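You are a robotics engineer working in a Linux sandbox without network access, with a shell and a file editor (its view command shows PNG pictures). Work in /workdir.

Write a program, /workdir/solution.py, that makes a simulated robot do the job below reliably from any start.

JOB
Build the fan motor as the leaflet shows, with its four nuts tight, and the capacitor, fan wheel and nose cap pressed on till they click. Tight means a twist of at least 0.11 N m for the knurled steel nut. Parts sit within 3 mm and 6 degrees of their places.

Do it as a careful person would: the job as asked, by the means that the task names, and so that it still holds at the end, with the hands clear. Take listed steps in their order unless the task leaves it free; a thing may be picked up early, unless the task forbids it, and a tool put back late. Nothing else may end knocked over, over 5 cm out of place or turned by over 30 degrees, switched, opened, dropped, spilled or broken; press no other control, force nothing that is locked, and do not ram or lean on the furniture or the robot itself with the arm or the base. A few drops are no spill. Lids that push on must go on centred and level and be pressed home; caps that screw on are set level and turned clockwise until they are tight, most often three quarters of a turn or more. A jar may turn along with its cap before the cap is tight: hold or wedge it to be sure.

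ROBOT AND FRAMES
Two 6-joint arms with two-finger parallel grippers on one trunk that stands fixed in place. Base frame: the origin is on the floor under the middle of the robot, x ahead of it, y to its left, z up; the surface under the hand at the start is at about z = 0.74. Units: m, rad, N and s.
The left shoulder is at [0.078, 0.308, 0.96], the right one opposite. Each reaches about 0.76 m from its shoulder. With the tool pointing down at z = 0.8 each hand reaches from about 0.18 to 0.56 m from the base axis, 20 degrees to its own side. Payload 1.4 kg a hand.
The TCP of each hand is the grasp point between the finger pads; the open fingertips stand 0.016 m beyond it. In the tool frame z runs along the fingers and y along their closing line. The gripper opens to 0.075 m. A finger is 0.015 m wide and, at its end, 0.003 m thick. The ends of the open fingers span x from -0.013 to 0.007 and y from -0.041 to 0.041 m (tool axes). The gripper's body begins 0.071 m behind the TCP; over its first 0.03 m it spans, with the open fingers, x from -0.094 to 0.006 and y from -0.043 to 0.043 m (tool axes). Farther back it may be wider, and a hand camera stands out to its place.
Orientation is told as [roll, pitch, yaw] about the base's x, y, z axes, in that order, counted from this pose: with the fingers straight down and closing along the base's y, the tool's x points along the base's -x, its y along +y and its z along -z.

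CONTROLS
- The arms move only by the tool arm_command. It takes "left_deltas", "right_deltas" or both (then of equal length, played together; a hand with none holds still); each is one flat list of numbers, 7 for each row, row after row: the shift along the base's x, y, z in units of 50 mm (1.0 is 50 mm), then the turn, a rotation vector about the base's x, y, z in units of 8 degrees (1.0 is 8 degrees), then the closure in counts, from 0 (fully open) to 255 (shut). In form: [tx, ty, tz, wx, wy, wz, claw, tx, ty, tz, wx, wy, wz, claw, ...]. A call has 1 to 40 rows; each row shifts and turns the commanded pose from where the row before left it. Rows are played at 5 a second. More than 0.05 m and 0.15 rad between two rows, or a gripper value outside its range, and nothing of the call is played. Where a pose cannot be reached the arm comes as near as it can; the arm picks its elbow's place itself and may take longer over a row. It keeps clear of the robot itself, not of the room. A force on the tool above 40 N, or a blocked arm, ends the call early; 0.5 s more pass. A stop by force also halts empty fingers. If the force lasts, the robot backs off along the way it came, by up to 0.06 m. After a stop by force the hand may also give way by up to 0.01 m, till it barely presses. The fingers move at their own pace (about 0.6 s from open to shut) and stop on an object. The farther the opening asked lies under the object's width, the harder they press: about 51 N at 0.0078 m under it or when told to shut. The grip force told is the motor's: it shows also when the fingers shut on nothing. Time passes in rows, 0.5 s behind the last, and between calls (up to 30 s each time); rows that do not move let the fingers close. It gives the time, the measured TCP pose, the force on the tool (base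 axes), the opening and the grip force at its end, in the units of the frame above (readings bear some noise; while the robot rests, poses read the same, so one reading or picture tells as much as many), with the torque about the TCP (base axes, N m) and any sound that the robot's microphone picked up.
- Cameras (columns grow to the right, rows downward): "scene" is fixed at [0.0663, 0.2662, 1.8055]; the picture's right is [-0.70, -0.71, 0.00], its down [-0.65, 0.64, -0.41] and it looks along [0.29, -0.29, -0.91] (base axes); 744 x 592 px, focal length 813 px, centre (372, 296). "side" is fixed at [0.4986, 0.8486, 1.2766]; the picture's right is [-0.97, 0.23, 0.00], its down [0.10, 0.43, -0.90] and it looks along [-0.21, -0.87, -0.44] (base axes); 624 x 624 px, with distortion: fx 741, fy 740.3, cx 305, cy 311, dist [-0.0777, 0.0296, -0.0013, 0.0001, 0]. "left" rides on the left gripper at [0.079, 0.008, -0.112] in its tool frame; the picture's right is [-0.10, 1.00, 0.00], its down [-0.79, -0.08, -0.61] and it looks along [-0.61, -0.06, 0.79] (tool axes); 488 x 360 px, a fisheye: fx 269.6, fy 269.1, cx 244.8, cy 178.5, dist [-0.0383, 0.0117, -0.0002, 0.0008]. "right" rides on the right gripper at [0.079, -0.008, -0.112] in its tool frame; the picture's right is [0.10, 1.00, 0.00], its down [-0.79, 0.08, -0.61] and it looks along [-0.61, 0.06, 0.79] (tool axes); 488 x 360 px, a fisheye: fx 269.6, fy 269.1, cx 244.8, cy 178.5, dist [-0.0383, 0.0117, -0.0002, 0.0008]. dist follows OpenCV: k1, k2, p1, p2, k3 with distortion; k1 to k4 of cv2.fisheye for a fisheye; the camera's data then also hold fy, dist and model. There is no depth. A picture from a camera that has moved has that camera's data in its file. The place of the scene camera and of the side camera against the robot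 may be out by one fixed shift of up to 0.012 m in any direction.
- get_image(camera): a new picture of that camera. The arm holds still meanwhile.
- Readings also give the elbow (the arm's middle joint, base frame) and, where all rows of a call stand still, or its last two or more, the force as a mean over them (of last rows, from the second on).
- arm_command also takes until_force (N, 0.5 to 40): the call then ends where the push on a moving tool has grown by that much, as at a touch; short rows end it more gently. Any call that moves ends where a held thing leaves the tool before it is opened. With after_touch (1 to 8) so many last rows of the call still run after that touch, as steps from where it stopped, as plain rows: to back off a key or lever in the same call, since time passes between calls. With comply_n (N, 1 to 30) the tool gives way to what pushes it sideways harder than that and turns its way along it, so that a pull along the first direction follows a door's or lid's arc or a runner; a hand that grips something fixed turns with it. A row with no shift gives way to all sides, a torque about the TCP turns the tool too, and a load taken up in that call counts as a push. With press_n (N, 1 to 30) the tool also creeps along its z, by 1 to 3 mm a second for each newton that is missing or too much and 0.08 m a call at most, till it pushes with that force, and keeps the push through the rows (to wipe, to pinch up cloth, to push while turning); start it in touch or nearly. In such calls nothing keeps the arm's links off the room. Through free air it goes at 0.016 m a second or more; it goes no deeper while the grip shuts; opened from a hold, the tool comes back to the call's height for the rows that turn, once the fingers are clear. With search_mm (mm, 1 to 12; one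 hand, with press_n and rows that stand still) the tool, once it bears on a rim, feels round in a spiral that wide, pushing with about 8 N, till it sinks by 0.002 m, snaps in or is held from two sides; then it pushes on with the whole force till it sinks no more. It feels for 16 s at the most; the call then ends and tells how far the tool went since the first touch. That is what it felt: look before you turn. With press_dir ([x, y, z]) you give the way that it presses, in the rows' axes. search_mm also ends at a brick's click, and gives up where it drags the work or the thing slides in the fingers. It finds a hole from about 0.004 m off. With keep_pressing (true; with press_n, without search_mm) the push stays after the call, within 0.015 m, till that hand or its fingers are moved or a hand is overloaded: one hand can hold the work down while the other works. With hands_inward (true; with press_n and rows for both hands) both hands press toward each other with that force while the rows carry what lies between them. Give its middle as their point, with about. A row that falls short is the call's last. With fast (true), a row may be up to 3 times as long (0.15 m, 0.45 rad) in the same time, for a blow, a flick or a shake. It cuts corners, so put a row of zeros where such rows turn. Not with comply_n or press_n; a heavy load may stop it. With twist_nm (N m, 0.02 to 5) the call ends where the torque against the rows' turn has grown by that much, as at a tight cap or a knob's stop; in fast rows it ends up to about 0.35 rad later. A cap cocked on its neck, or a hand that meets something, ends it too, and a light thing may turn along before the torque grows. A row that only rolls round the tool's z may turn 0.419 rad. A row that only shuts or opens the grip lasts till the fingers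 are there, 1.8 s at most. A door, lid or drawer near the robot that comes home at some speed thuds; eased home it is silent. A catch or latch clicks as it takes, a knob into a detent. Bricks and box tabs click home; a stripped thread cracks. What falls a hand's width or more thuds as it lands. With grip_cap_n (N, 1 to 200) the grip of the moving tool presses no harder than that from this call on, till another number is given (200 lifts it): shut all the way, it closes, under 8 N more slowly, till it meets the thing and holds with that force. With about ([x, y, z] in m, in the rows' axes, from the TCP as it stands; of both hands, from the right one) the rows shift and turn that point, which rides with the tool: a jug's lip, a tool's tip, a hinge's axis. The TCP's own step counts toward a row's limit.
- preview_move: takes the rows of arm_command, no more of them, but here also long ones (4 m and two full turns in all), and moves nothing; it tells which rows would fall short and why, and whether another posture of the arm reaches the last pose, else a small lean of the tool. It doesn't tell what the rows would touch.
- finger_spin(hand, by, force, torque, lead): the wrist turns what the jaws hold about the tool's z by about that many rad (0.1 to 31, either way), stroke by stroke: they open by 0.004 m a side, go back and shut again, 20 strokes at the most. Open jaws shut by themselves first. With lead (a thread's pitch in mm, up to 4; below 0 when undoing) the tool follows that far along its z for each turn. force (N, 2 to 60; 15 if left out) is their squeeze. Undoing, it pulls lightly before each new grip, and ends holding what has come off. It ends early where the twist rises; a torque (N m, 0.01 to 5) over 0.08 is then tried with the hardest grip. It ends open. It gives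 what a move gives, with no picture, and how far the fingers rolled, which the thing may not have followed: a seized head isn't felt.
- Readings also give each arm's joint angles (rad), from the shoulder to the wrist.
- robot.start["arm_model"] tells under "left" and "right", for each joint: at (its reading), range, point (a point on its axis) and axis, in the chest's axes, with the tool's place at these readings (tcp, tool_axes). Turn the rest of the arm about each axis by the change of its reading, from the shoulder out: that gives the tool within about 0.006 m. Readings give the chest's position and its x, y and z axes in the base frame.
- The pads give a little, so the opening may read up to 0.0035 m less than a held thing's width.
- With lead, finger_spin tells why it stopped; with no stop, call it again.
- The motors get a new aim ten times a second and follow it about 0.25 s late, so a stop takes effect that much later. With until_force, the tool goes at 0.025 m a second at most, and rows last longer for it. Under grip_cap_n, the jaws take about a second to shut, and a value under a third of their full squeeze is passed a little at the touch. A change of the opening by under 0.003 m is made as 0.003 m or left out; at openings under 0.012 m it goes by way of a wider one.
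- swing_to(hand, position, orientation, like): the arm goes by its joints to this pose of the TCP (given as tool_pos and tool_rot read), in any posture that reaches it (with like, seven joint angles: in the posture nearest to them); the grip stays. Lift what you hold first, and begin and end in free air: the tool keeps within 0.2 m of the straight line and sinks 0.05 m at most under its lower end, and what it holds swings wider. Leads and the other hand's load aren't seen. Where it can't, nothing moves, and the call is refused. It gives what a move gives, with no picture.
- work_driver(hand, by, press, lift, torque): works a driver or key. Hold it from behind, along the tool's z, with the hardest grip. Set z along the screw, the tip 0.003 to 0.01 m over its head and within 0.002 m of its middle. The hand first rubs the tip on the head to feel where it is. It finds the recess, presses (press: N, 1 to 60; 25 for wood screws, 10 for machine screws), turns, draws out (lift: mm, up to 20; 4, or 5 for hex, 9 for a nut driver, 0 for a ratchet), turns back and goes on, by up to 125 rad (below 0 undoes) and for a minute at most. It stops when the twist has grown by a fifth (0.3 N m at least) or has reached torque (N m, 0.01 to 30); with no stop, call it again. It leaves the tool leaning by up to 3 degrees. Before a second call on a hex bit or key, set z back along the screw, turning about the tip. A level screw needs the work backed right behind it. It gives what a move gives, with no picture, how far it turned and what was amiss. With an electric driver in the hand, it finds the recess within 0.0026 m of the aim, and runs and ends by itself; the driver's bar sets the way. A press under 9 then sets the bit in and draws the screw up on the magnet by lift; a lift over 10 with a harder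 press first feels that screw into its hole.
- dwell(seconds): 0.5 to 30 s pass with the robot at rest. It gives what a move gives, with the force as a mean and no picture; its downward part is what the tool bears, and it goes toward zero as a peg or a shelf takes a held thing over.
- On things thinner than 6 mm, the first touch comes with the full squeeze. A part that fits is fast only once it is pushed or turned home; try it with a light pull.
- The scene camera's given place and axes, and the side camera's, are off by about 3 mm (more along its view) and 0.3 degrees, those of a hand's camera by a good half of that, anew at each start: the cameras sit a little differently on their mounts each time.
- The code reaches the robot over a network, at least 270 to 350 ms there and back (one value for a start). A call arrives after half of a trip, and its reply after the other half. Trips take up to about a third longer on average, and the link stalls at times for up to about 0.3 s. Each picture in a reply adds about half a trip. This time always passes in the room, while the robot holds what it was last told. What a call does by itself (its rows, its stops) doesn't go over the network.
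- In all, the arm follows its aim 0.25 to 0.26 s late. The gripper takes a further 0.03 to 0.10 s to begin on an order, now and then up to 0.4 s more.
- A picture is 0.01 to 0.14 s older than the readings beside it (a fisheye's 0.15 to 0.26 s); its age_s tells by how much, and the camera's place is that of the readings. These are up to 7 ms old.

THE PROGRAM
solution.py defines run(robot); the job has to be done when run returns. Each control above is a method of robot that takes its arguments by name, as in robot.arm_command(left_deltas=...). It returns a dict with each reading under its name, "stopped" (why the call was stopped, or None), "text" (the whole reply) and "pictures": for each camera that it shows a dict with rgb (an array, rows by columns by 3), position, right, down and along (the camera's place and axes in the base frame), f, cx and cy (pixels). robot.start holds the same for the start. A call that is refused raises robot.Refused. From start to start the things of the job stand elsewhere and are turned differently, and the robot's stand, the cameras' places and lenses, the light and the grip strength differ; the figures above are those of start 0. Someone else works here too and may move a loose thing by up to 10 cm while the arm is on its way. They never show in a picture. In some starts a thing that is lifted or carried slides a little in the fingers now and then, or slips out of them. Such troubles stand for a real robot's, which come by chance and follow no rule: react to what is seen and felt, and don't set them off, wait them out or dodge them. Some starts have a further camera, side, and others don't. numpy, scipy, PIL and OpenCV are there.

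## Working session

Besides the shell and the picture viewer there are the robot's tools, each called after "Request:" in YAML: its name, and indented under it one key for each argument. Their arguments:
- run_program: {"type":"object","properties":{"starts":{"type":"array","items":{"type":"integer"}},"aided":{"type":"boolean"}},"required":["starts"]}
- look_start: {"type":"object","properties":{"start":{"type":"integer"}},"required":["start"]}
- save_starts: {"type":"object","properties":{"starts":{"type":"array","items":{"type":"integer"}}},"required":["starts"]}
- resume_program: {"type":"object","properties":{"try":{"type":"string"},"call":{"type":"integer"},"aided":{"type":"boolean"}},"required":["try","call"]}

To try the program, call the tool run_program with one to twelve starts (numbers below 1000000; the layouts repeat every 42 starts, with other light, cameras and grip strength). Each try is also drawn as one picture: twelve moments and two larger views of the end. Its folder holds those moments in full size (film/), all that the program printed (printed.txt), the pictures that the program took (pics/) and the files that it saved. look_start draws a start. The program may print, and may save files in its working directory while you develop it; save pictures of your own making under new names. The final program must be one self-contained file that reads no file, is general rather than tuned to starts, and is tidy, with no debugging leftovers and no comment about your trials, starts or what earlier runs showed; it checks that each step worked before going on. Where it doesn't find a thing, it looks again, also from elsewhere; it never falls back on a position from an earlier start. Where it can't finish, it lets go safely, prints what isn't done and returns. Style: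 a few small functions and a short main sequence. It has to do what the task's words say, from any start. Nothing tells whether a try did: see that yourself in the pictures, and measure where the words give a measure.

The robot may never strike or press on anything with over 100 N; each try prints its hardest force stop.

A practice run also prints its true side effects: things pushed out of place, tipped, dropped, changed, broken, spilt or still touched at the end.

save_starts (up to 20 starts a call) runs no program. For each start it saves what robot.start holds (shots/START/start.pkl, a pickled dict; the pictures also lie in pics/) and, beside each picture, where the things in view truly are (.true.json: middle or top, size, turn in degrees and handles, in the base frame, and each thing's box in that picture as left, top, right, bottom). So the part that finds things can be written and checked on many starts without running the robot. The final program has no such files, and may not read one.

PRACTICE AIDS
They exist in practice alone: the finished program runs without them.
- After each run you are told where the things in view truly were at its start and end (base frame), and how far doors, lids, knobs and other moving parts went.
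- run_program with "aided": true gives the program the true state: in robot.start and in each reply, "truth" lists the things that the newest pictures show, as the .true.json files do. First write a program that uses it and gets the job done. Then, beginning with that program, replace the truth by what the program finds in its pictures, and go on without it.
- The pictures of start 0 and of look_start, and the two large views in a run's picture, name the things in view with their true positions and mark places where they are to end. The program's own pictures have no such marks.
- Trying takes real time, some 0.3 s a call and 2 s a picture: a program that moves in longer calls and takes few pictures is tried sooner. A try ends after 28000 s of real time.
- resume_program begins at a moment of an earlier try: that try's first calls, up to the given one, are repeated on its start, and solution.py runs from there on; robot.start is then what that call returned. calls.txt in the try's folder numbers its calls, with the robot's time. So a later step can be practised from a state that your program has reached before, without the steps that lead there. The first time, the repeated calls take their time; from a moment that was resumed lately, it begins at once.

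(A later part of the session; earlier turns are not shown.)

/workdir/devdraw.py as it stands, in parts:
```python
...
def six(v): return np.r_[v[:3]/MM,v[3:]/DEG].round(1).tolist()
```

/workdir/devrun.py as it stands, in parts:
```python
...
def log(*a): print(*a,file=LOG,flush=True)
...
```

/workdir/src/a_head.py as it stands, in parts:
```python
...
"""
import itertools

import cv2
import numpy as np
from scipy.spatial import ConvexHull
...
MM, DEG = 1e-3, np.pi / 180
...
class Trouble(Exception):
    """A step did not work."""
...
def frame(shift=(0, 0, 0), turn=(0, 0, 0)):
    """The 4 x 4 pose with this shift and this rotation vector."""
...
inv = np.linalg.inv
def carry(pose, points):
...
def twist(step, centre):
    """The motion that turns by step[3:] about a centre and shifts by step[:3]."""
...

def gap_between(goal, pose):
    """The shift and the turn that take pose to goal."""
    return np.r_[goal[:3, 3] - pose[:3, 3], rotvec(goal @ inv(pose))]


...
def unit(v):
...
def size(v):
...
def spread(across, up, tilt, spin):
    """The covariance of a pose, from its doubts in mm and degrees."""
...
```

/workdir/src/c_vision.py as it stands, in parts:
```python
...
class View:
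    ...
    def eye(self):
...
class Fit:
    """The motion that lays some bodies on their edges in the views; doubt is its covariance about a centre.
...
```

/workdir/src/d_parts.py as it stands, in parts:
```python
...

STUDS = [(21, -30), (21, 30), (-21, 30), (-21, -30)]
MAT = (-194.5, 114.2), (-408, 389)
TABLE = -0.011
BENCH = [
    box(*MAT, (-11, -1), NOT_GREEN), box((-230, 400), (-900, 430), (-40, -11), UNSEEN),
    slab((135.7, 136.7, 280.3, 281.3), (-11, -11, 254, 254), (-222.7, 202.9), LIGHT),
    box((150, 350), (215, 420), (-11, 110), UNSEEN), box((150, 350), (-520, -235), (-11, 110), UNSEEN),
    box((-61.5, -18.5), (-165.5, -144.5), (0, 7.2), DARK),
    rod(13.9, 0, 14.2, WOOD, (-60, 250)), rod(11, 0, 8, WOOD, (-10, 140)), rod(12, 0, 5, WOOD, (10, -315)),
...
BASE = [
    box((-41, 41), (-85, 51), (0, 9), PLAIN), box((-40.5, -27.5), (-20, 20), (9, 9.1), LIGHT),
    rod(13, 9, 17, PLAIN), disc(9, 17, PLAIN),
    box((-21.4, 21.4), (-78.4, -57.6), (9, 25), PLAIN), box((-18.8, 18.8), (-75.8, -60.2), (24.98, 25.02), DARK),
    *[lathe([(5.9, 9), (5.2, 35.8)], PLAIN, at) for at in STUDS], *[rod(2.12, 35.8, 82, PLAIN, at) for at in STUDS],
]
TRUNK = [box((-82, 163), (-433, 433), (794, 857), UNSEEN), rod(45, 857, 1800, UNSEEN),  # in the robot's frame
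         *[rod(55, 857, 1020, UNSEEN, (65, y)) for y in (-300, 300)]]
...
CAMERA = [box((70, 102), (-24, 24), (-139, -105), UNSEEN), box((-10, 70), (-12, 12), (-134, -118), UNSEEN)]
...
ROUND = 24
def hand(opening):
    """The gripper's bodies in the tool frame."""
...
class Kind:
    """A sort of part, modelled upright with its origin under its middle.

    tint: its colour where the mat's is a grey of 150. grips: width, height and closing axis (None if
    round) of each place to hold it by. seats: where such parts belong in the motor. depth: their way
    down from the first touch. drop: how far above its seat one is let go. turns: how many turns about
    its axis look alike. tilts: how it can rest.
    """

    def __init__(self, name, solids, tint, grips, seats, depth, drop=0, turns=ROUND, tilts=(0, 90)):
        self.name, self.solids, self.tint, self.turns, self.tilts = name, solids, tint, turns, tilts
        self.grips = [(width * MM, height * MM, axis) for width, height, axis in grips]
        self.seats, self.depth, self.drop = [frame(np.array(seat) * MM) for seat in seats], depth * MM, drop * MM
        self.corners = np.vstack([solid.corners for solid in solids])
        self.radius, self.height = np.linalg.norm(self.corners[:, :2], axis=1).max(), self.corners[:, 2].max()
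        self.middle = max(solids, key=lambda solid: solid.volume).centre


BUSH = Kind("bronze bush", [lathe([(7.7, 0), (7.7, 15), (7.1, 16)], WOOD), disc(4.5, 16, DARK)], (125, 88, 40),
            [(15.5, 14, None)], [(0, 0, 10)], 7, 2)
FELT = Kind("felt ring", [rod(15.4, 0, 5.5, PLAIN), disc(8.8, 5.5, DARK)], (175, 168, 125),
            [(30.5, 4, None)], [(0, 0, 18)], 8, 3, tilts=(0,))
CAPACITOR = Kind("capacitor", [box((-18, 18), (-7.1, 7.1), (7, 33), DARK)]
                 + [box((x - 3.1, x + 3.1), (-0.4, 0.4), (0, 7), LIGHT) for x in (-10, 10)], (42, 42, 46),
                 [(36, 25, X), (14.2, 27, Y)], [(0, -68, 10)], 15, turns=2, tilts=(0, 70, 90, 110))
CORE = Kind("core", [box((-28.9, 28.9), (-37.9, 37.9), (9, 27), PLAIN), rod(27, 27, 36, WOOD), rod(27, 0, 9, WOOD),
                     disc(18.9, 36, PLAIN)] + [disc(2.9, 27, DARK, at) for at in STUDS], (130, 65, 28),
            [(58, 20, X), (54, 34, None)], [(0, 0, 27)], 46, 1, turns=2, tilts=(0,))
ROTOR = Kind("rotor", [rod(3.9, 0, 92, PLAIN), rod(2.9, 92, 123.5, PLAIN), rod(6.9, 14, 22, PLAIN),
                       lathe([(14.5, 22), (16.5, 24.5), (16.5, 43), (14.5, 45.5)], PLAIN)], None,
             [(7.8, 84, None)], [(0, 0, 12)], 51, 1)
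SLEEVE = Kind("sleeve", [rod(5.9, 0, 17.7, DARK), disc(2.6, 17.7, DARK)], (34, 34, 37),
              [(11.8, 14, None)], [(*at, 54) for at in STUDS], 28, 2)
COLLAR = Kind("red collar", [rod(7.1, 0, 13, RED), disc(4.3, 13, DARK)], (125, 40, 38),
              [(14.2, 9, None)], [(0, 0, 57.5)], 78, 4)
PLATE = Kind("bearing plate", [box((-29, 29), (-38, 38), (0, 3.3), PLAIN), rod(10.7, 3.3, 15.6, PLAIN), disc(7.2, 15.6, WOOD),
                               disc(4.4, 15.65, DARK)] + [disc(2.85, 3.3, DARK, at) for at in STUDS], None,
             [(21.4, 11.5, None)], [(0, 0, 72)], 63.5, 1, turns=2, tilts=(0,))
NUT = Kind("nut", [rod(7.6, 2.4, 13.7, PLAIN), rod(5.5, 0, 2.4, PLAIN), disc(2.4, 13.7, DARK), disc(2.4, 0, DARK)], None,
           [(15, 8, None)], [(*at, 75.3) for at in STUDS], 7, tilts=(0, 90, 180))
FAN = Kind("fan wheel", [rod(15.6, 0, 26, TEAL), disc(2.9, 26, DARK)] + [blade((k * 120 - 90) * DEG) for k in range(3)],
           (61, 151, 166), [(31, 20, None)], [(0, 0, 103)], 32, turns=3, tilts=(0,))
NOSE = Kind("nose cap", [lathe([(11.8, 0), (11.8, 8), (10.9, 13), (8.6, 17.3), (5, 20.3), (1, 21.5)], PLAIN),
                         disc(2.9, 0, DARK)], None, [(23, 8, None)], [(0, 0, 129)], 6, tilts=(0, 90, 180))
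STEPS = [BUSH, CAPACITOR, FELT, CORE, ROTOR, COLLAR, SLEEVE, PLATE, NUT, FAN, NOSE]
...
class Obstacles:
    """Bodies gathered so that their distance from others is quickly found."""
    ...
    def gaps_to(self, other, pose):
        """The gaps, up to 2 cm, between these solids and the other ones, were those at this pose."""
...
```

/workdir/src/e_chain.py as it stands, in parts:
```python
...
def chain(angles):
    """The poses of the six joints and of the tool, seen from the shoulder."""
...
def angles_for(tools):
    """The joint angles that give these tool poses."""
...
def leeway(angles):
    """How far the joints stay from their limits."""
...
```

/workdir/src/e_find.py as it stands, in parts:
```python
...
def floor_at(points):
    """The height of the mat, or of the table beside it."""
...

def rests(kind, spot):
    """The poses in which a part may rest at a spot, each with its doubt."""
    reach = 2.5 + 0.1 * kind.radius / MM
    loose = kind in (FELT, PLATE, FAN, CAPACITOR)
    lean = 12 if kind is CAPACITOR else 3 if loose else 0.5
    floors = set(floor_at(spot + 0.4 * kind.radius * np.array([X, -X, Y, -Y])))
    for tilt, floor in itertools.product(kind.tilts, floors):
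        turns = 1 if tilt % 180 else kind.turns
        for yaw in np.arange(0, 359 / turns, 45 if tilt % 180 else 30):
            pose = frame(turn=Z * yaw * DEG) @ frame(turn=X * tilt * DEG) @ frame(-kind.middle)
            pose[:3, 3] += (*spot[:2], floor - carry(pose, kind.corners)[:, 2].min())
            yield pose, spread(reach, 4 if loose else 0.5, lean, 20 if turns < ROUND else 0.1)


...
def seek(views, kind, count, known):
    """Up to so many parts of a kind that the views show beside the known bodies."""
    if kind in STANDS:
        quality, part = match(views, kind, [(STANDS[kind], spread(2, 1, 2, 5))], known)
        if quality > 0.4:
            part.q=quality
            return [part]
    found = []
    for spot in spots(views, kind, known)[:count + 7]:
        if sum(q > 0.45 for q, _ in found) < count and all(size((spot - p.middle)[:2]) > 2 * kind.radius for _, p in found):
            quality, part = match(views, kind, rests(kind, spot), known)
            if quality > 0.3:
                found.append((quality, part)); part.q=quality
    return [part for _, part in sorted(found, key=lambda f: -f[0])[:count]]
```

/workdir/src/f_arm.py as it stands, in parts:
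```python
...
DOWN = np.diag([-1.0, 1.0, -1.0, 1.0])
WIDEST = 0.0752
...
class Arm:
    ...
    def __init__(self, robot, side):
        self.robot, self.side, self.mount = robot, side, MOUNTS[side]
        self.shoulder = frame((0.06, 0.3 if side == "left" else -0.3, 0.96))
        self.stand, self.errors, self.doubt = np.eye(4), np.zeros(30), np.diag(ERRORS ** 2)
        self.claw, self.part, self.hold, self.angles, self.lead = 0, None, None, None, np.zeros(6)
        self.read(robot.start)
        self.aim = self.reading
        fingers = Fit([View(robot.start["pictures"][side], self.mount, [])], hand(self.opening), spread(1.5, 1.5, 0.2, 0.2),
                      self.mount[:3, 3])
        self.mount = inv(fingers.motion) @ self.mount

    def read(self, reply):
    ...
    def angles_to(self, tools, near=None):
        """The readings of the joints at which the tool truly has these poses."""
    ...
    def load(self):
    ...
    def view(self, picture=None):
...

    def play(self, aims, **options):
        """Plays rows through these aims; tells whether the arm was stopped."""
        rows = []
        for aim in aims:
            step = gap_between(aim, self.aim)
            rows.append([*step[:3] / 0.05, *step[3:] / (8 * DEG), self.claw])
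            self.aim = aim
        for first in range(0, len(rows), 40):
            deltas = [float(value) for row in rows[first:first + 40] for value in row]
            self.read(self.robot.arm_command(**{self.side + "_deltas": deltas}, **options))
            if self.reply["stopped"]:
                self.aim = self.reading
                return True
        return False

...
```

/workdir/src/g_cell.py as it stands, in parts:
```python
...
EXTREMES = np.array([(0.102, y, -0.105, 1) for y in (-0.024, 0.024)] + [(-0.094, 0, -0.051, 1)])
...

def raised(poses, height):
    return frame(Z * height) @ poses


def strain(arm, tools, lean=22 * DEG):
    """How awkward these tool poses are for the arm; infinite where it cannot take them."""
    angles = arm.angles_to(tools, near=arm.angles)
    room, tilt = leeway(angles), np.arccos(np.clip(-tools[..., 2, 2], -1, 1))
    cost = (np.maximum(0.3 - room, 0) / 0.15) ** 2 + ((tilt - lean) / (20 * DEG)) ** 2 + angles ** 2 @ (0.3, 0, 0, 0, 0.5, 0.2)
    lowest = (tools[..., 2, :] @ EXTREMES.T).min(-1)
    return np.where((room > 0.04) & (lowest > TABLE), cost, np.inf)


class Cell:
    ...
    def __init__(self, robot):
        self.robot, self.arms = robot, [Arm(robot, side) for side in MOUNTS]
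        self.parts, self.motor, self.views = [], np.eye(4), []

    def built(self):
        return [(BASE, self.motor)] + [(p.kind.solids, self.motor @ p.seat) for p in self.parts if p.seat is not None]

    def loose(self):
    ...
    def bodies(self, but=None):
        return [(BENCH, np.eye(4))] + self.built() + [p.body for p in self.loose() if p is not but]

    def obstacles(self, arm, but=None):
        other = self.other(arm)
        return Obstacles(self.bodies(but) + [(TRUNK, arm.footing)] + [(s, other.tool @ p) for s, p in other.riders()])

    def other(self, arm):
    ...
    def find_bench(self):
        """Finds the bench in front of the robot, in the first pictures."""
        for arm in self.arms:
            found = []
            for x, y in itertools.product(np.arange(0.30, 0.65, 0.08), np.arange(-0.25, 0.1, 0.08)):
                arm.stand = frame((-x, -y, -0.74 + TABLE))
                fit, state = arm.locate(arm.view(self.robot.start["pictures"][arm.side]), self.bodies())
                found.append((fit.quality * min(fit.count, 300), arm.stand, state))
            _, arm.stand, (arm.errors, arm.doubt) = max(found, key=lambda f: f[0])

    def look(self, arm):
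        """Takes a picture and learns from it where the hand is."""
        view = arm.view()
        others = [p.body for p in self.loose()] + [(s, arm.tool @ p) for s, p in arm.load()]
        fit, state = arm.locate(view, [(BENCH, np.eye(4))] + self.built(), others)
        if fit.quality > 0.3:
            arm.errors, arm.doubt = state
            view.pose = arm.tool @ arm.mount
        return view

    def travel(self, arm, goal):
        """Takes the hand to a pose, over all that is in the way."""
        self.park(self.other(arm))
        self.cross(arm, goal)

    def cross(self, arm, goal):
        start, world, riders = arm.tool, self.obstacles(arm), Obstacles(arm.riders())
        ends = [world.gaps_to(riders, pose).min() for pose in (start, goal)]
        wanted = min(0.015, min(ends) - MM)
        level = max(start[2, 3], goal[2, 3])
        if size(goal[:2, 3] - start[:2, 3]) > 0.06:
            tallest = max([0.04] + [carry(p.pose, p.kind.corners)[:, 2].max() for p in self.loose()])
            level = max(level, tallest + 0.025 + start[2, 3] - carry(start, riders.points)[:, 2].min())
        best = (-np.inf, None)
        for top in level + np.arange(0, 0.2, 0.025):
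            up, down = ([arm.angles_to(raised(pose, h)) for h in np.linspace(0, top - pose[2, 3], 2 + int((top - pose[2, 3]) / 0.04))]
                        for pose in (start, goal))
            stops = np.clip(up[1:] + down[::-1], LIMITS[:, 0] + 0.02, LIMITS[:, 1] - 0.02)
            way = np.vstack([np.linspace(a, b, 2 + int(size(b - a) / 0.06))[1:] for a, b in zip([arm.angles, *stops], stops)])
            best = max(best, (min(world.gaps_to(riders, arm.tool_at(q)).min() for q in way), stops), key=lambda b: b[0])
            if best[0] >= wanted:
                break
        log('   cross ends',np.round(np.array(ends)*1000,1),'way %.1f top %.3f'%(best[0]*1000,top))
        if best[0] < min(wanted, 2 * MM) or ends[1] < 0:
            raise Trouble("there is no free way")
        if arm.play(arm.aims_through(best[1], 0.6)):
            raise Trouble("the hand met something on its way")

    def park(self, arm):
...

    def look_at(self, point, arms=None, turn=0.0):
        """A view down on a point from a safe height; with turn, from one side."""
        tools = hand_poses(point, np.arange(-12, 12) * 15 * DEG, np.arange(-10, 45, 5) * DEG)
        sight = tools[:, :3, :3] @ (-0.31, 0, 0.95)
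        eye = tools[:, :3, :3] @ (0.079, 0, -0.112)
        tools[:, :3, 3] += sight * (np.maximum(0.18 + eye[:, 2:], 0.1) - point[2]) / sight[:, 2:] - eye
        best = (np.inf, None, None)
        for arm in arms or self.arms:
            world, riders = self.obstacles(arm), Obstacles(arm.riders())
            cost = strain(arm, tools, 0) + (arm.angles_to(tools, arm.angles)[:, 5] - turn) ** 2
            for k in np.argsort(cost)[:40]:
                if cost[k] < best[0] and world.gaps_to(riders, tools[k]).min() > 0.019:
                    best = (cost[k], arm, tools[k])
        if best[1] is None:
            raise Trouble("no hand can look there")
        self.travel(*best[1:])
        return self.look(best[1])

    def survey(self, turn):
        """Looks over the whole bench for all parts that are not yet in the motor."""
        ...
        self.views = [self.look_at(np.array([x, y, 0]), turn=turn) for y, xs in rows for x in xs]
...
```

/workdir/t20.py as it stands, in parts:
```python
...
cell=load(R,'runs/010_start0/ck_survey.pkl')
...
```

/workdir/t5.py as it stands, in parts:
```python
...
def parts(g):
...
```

```bash
cd /workdir
cp -r src old/src_0230 && python3 - <<'E'
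import re
s=open('src/f_arm.py').read()
i=s.index('    def play(self, aims')
s=s[:i]+'''    def play(self, aims):
        """Plays rows through these aims."""
        rows = []
        for aim in aims:
            step = gap_between(aim, self.aim)
            count = int(max(size(step[:3]) / 0.049, size(step[3:]) / 0.149)) + 1
            rows += [[*step[:3] / 0.05 / count, *step[3:] / (8 * DEG) / count, self.claw]] * count
            self.aim = aim
        for first in range(0, len(rows), 40):
            deltas = [float(value) for row in rows[first:first + 40] for value in row]
            self.read(self.robot.arm_command(**{self.side + "_deltas": deltas}))
            self.clicked |= any(sound in str(self.reply.get("heard")) for sound in ("snap", "click"))
            if self.reply["stopped"]:
                break
        if stop := self.reply["stopped"] or size((self.aim - self.reading)[:3, 3]) > 0.04 and "fell short":
            self.rest()
            raise Trouble("the %s arm %s" % (self.side, stop))

    def rest(self):
        """Sets the aim where the tool is, so that the arm no longer pushes."""
        aim, self.lead = self.reading, np.zeros(6)
        turn = Rotation.from_matrix(aim[:3, :3] @ DOWN[:3, :3]).as_euler("xyz")
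        with suppress(self.robot.Refused):
            self.read(self.robot.swing_to(hand=self.side, position=aim[:3, 3].tolist(), orientation=turn.tolist(),
                                          like=list(self.reply[self.side + "_joint angles"])))
        self.aim = aim

    def aim_for(self, angles):
        return self.shoulder @ chain(angles + self.lead)[6]

    def aims_through(self, stops, speed):
        """Aims along a path through these joint angles."""
        aims, last = [], angles_for(inv(self.shoulder) @ self.aim) - self.lead
        for stop in stops:
            fine = [self.aim_for(last + (stop - last) * k / 8) for k in range(9)]
            steps = np.array([gap_between(b, a) for a, b in zip(fine, fine[1:])]).reshape(8, 2, 3)
            count = int(8 * (np.linalg.norm(steps, axis=2) / (speed / 5, 0.145)).max()) + 1
            aims += [self.aim_for(last + (stop - last) * (k + 1) / count) for k in range(count)]
            last = stop
        return aims

    def go(self, *goals, speed=0.07):
        """Moves the tool along straight lines through some poses."""
        stops, last = [], self.tool
        for goal in goals:
            step = gap_between(goal, last)
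            count = int(size(step[:3]) / 0.025 + size(step[3:]) / 0.29) + 1
            stops += [self.angles_to(twist(step * (k + 1) / count, last[:3, 3]) @ last) for k in range(count)]
            last = goal
        if leeway(np.array(stops)).min() < 0:
            raise Trouble("a place is out of reach")
        self.play(self.aims_through(stops, speed))

    def learn(self, goal, share):
        """Makes the aim lead the tool by a share of what it lacks to a pose."""
        self.lead = self.lead + share * (self.angles_to(goal) - self.angles)

    def settle(self, goal, within, tries=3):
        """Comes down on a pose in free air. Always from above, since the joints stick where they reverse."""
        for _ in range(tries):
            self.go(raised(goal, 0.008), raised(goal, 0.008), goal, speed=0.025)
            miss = gap_between(goal, self.tool)
            self.learn(goal, 0.9 if size(miss[:3]) > 2 * MM else 0.5)
            if size(miss[:2]) < within and abs(miss[2]) < 1.5 * MM:
                return
        if size(miss[:3]) > 4 * MM:
            raise Trouble("the arm does not get there")

    def grip(self, opening):
        """Opens or shuts the fingers."""
        self.claw = round(255 * float(np.clip(1 - opening / WIDEST, 0, 1)))
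        self.play([self.aim])

    def feel(self, name):
        return np.array(self.reply[self.side + "_" + name])


'''
s=s.replace('''        self.claw, self.part, self.hold, self.angles, self.lead = 0, None, None, None, np.zeros(6)
        self.read(robot.start)
        self.aim = self.reading
''','''        self.claw, self.part, self.hold, self.angles, self.clicked = 0, None, None, None, False
        self.read(robot.start)
        self.aim, self.lead = self.reading, np.zeros(6)
''')
open('src/f_arm.py','w').write(s)

s=open('src/a_head.py').read()
s=s.replace('import itertools\n','import itertools\nfrom collections import namedtuple\nfrom contextlib import suppress\n')
s=s.replace('''def gap_between(''','''def raised(poses, height):
    return frame(Z * height) @ poses


def gap_between(''')
open('src/a_head.py','w').write(s)

s=open('src/g_cell.py').read()
s=s.replace('''def raised(poses, height):
    return frame(Z * height) @ poses


''','')
s=s.replace('''    lowest = (tools[..., 2, :] @ EXTREMES.T).min(-1)
    return np.where((room > 0.04) & (lowest > TABLE), cost, np.inf)''','''    extremes = np.swapaxes(tools @ EXTREMES.T, -1, -2)
    return np.where((room > 0.04) & (extremes[..., 2] > floor_at(extremes)).all(-1), cost, np.inf)''')
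s=s.replace("self.parts, self.motor, self.views = [], np.eye(4), []","self.parts, self.motor, self.turns = [], np.eye(4), itertools.cycle((0, 0.9, -0.9))")
s=s.replace('''    def built(self):
        return [(BASE, self.motor)] + [(p.kind.solids, self.motor @ p.seat) for p in self.parts if p.seat is not None]
''','''    def built(self, but=None):
        seated = [p for p in self.parts if p.seat is not None and p is not but]
        return [(BASE, self.motor)] + [(p.kind.solids, self.motor @ p.seat) for p in seated]
''')
s=s.replace('''        return [(BENCH, np.eye(4))] + self.built() + [p.body for p in self.loose() if p is not but]

    def obstacles(self, arm, but=None):
        other = self.other(arm)
        return Obstacles(self.bodies(but) + [(TRUNK, arm.footing)] + [(s, other.tool @ p) for s, p in other.riders()])
''','''        return [(BENCH, np.eye(4))] + self.built(but) + [p.body for p in self.loose() if p is not but]

    def room(self, arm, but=None):
        """All that stands still."""
        return self.bodies(but) + [(TRUNK, arm.footing)]
''')
s=s.replace('''            view.pose = arm.tool @ arm.mount
        return view
''','''            view.pose = arm.tool @ arm.mount
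        return view

    def find_motor(self, arm, view):
        """Follows the motor within the play of its jig."""
        others = [p.body for p in self.loose()] + [(s, arm.tool @ p) for s, p in arm.load()]
        fit = Fit([view], self.built(), spread(0.5, 0.01, 0.01, 0.3), self.motor[:3, 3], others, 30)
        log('   motor q %.2f n %d'%(fit.quality,fit.count),six(fit.step),six(gap_between(self.motor,np.eye(4))))
        if fit.quality > 0.2:
            self.motor = fit.motion @ self.motor
''')
s=s.replace('''        start, world, riders = arm.tool, self.obstacles(arm), Obstacles(arm.riders())
''','''        start, other, riders = arm.tool, self.other(arm), Obstacles(arm.riders())
        world = Obstacles(self.room(arm) + [(solids, other.tool @ pose) for solids, pose in other.riders()])
''')
s=s.replace('''        if arm.play(arm.aims_through(best[1], 0.6)):
            raise Trouble("the hand met something on its way")
''','''        arm.play(arm.aims_through(best[1], 0.14))
''')
s=s.replace("def look_at(self, point, arms=None, turn=0.0):","def look_at(self, point, turn):")
s=s.replace('''        for arm in arms or self.arms:
            world, riders = self.obstacles(arm), Obstacles(arm.riders())''','''        for arm in self.arms:
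            world, riders = Obstacles(self.room(arm)), Obstacles(arm.riders())''')
i=s.index('    def survey(self')
s=s[:i]+'''    def survey(self):
        """Looks over the whole bench, each time from another side, for all parts that are not in the motor."""
        rows = zip((0.32, 0.17, 0.02, -0.13, -0.28, -0.43), itertools.cycle([(-0.15, 0.03), (0.03, -0.15)]))
        turn = next(self.turns)
        views = [self.look_at(np.array([x, y, 0]), turn) for y, xs in rows for x in xs]
        self.parts = [p for p in self.parts if p.seat is not None]
        for kind in PLATE, FELT, FAN, CORE, BUSH, COLLAR, SLEEVE, CAPACITOR, ROTOR, NUT, NOSE:
            count = len(kind.seats) - sum(p.kind is kind for p in self.parts)
            if count:
                self.parts += seek(views, kind, count, self.room(self.arms[0]))
        log_survey(self,views)

    def find_again(self, part):
        """Looks for a part round the place where it was last seen."""
        views = [self.look_at(part.middle * (1, 1, 0), turn) for turn in (-0.6, 0.6)]
        self.parts.remove(part)
        self.parts = seek(views, part.kind, 1, self.room(self.arms[0])) + self.parts
        log_found(self,views,part)

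    def find(self, kind):
        """A loose part of this kind."""
        for _ in range(3):
            for part in self.loose():
                if part.kind is kind:
                    return part
            self.survey()
        raise Trouble("no %s is to be seen" % kind.name)


'''
open('src/g_cell.py','w').write(s)

s=open('src/e_find.py').read()
s=s.replace('''def rests(kind, spot):''','''def resting(kind, spot, tilt, yaw):
    """The pose of a part that touches the floor at a spot, tilted and turned by so many degrees."""
    pose = frame(turn=Z * yaw * DEG) @ frame(turn=X * tilt * DEG) @ frame(-kind.middle)
    return frame(spot - Z * carry(pose, kind.corners)[:, 2].min()) @ pose


def rests(kind, spot):''')
s=s.replace('''            pose = frame(turn=Z * yaw * DEG) @ frame(turn=X * tilt * DEG) @ frame(-kind.middle)
            pose[:3, 3] += (*spot[:2], floor - carry(pose, kind.corners)[:, 2].min())
            yield pose, spread(''','''            pose = resting(kind, np.array([*spot[:2], floor]), tilt, yaw)
            yield pose, spread(''')
s=s.replace("            part.q=quality\n","            part.q=quality # dev\n").replace("found.append((quality, part)); part.q=quality","found.append((quality, part))\n                part.q=quality # dev")
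s=s.rstrip('\n')+'\n\n\n'
open('src/e_find.py','w').write(s)
s=open('src/e_chain.py').read(); open('src/e_chain.py','w').write(s.rstrip('\n')+'\n\n\n')

s=open('src/d_parts.py').read()
s=s.replace("[(0, 0, 57.5)], 78, 4)","[(0, 0, 56)], 79.5, 5)").replace("[(*at, 75.3) for at in STUDS], 7,","[(*at, 76) for at in STUDS], 6,")
s=s.replace("STUDS = [(21, -30), (21, 30), (-21, 30), (-21, -30)]","STUDS = [(21, -30), (-21, 30), (21, 30), (-21, -30)]")
s=s.replace("[(0, 0, 103)], 32, turns=3","[(0, 0, 103)], 32.5, turns=3").replace("[(0, 0, 129)], 6, tilts","[(0, 0, 129)], 6.5, tilts")
open('src/d_parts.py','w').write(s)
E
cat > src/h_plan.py <<'E'
# ---------------------------------------------------------------- choosing a grasp and a way

LEANS = np.array([frame(turn=-Y * lean * DEG) for lean in range(-35, 56, 5)])
TIPS = np.array([(0.007, 0, 0.016), (-0.0055, 0, 0.016)])
PINCH = np.array([-0.001, 0, 0.009])
SPARE = (0.012, 0.006)  # how much wider than a part the fingers open to take it and to let it go
Move = namedtuple("Move", "cost arm width hold goal", defaults=(np.inf, None, None, None, None))


def spun(pose, turns):
    """The poses that look like this one."""
    return np.array([pose @ frame(turn=Z * k * 2 * np.pi / turns) for k in range(turns)])


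def grasps(kind, pose):
    """The tool poses that grip a part, and the widths between the fingers."""
    tools, widths = [], []
    for width, height, axis in kind.grips:
        if axis is None and abs(pose[2, 2]) > 0.8:
            axes = spun(pose, ROUND)[:, :3, 1]
        else:
            axes = np.outer((1, -1), unit(np.cross(pose[:3, 2], Z)) if axis is None else pose[:3, :3] @ axis)
        for across in axes[np.abs(axes[:, 2]) < 0.3]:
            upright, back = np.eye(4), unit(np.cross(Z, across))
            upright[:3, :3] = np.c_[back, across, np.cross(back, across)]
            leaning = upright @ LEANS
            rise = (leaning[:, 2, :3] @ (PINCH - TIPS).T).max(1, keepdims=True) - 0.0055
            leaning[:, :3, 3] = carry(pose, Z * height) - leaning[:, :3, :3] @ PINCH + Z * rise
            tools, widths = tools + list(leaning), widths + [width] * len(LEANS)
    return np.array(tools).reshape(-1, 4, 4), widths


def crowding(world, bodies, poses):
    """A cost that grows as the bodies, at these poses, come near to things; infinite where they touch."""
    cost = 0
    for pose in poses:
        gaps = world.gaps_to(bodies, pose)
        if gaps.min() < 0.3 * MM:
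            return np.inf
        cost += 3 * np.exp(-gaps / (1.5 * MM)).sum() + np.exp(-gaps.min() / (5 * MM))
    return cost / len(poses)


def open_hand(opening):
    return Obstacles(hand(opening) + [(CAMERA, np.eye(4))])


class Planner:
    """Weighs the ways to get one part to its seat."""

    def __init__(self, cell, part):
        self.cell, self.part, self.kind, self.memory = cell, part, part.kind, {}
        self.world = Obstacles(cell.room(cell.arms[0], but=part))
        self.hands = {width + spare: open_hand(width + spare) for width, _, _ in self.kind.grips for spare in SPARE}

    def crowded(self, tools, opening):
        key = (opening, (np.array(tools) * 1e4 + 0.37).round().astype(int).tobytes())
        if key not in self.memory:
            self.memory[key] = crowding(self.world, self.hands[opening], tools)
        return self.memory[key]

    def best(self, pose, goals, extras, turns=(0,)):
        """The best move from a pose to one of some goals, which have extra costs. There the part has to be free to turn."""
        best, kind, itself = Move(), self.kind, Obstacles([(self.kind.solids, pose)])
        picks, widths = grasps(kind, pose)
        places = np.array([goals[:, None] @ frame(turn=Z * turn) @ inv(pose) @ picks for turn in turns])
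        for arm in self.cell.arms:
            costs = strain(arm, picks) + strain(arm, raised(picks, 0.03)) + extras[:, None]
            able = np.isfinite(costs)
            costs[able] += strain(arm, places[:, able]).mean(0) + strain(arm, raised(places[0, able], kind.depth + 0.02))
            taking = {}
            for g, k in zip(*np.unravel_index(np.argsort(costs, axis=None), costs.shape)):
                if costs[g, k] >= best.cost:
                    break
                if costs[g, k] + taking.get(k, 0) >= best.cost:
                    continue
                cost = costs[g, k] + self.crowded([*places[:, g, k], raised(places[0, g, k], 0.015)], widths[k] + SPARE[1])
                if cost < best.cost and k not in taking:
                    way, opening = [picks[k], raised(picks[k], 0.015)], widths[k] + SPARE[0]
                    taking[k] = crowding(itself, self.hands[opening], way) + self.crowded(way, opening)
                if cost + taking.get(k, 0) < best.cost:
                    best = Move(cost + taking[k], arm, widths[k], inv(picks[k]) @ pose, goals[g])
        return best

    def free_spots(self):
        """A few places on the mat, far apart, with room to set the part down."""
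        spots = np.mgrid[-0.15:0.08:0.02, -0.3:0.3:0.02, 0:1].reshape(3, -1).T
        points = self.world.points[(self.world.points[:, 2] > 0) & (self.world.points[:, 2] < 0.15)]
        room = cdist(spots[:, :2], points[:, :2]).min(1) - self.kind.radius
        chosen = []
        while room.max() > 0.015 and len(chosen) < 7:
            chosen.append(spots[np.argmax(np.minimum(room, 0.05) - 0.05 * np.abs(spots[:, 1]) - (room <= 0.015))])
            room[np.linalg.norm(spots - chosen[-1], axis=1) < 0.075] = 0
        return chosen

    def stages(self, tilt, onward):
        """Poses in which to let go of the part so that it comes to rest with a tilt; with the costs from there on."""
        kind, goals, extras = self.kind, [], []
        slips = {0: 0, 20: 3, -20: 3} if kind.turns == ROUND and kind not in (FELT, ROTOR) else {0: 0}
        for spot in self.free_spots():
            cost = None
            for yaw in range(0, 360, 30 if tilt or kind.turns < ROUND else 15):
                if cost is None or tilt or kind.turns < ROUND:
                    cost = onward(resting(kind, spot, tilt, yaw)).cost + 5
                goals += [resting(kind, spot, tilt + slip, yaw) for slip in slips]
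                extras += [cost + extra for extra in slips.values()]
        return np.array(goals).reshape(-1, 4, 4), np.array(extras)

    def next_move(self, seat):
        """The move to the seat; or, where that is awkward, to a place from which it is easier. Tells which it is."""
        kind = self.kind
        seats = raised(self.cell.motor @ spun(seat, kind.turns), kind.drop)
        ways = [lambda pose: self.best(pose, seats, np.zeros(len(seats)), (0, -0.4, -0.8) if kind is NUT else (0,))]
        move = direct = ways[0](self.part.pose)
        for tilt in kind.stages:
            if move.cost < 10 * len(ways):
                break
            goals, extras = self.stages(tilt, lambda pose: min((way(pose) for way in ways), key=lambda m: m.cost))
            ways.append(lambda pose, goals=goals, extras=extras: self.best(pose, goals, extras))
            move = min(move, ways[-1](self.part.pose), key=lambda m: m.cost)
        if move.arm is None:
            raise Trouble("no hand can take the %s to its place" % kind.name)
        return move, move is direct


def widest_arc(cell, nut):
    """The arm and its tool poses, in clockwise order, for the widest stroke round a nut at its seat."""
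    width = NUT.grips[0][0]
    tools = grasps(NUT, cell.motor @ nut.seat)[0].reshape(ROUND, -1, 4, 4)[::-1, 7:]
    world, fingers = Obstacles(cell.room(cell.arms[0], but=nut)), open_hand(width + SPARE[1] + MM)
    strains = np.array([strain(arm, tools) for arm in cell.arms])
    for k in np.argwhere(np.isfinite(strains).any(0)):
        gap = world.gaps_to(fingers, tools[tuple(k)]).min()
        strains[(..., *k)] += np.inf if gap < 1.5 * MM else 4 * np.exp(-gap / (2 * MM))
    arcs = [(strains[a, steps % ROUND, lean].max() + 40 / count, a, lean, steps % ROUND)
            for a, first, lean in np.argwhere(np.isfinite(strains)) for count in range(2, 11)
            for steps in [np.arange(first, first + count + 1)]]
    cost, a, lean, steps = min(arcs, key=lambda arc: arc[0], default=(np.inf,) * 4)
    if cost == np.inf:
        raise Trouble("no hand has room to turn a nut")
    return cell.arms[a], tools[steps, lean]


E
python3 - <<'E'
s=open('/workdir/src/d_parts.py').read()
s=s.replace('''    its axis look alike. tilts: how it can rest.
''','''    its axis look alike. tilts: how it can rest. stages: how it may be set down for a new grip.
''')
s=s.replace('''drop=0, turns=ROUND, tilts=(0, 90)):
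        self.name, self.solids, self.tint, self.turns, self.tilts = name, solids, tint, turns, tilts
''','''drop=0, turns=ROUND, tilts=(0, 90), stages=None):
        self.name, self.solids, self.tint, self.turns, self.tilts = name, solids, tint, turns, tilts
        self.stages = stages or tilts[:2]
''')
s=s.replace("turns=2, tilts=(0, 70, 90, 110))","turns=2, tilts=(0, 70, 90, 110), stages=(90,))")
s=s.replace("[(0, 0, 12)], 51, 1)","[(0, 0, 12)], 51, 1, stages=(90,))")
open('/workdir/src/d_parts.py','w').write(s)
E
cat t20.py; grep -n "def " truth.py mont.py
```

```text
exec(open('dev.py').read())
class R: start=None; Refused=Exception
cell=load(R,'runs/010_start0/ck_survey.pkl')
for kind in STEPS:
    for seat in kind.seats:
        part=[p for p in cell.loose() if p.kind is kind][0]; t=time.time()
        goals=spun(raised(seat,kind.drop),kind.turns); m=Move(cell,part,goals)
        if m.cost<np.inf: print(kind.name,'%.1f'%m.cost,m.width,tool_txt(m.arm,part.pose@inv(m.hold)),'->',tool_txt(m.arm,goals[m.goal]@inv(m.hold)),'%.1fs'%(time.time()-t))
        else: print(kind.name,'none','%.1fs'%(time.time()-t))
        part.seat=seat
truth.py:2:def truth(s):
truth.py:8:def start(s): return pickle.load(open(f'/workdir/shots/{s}/start.pkl','rb'))
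mont.py:2:def mont(ims, cols, out=None):
```

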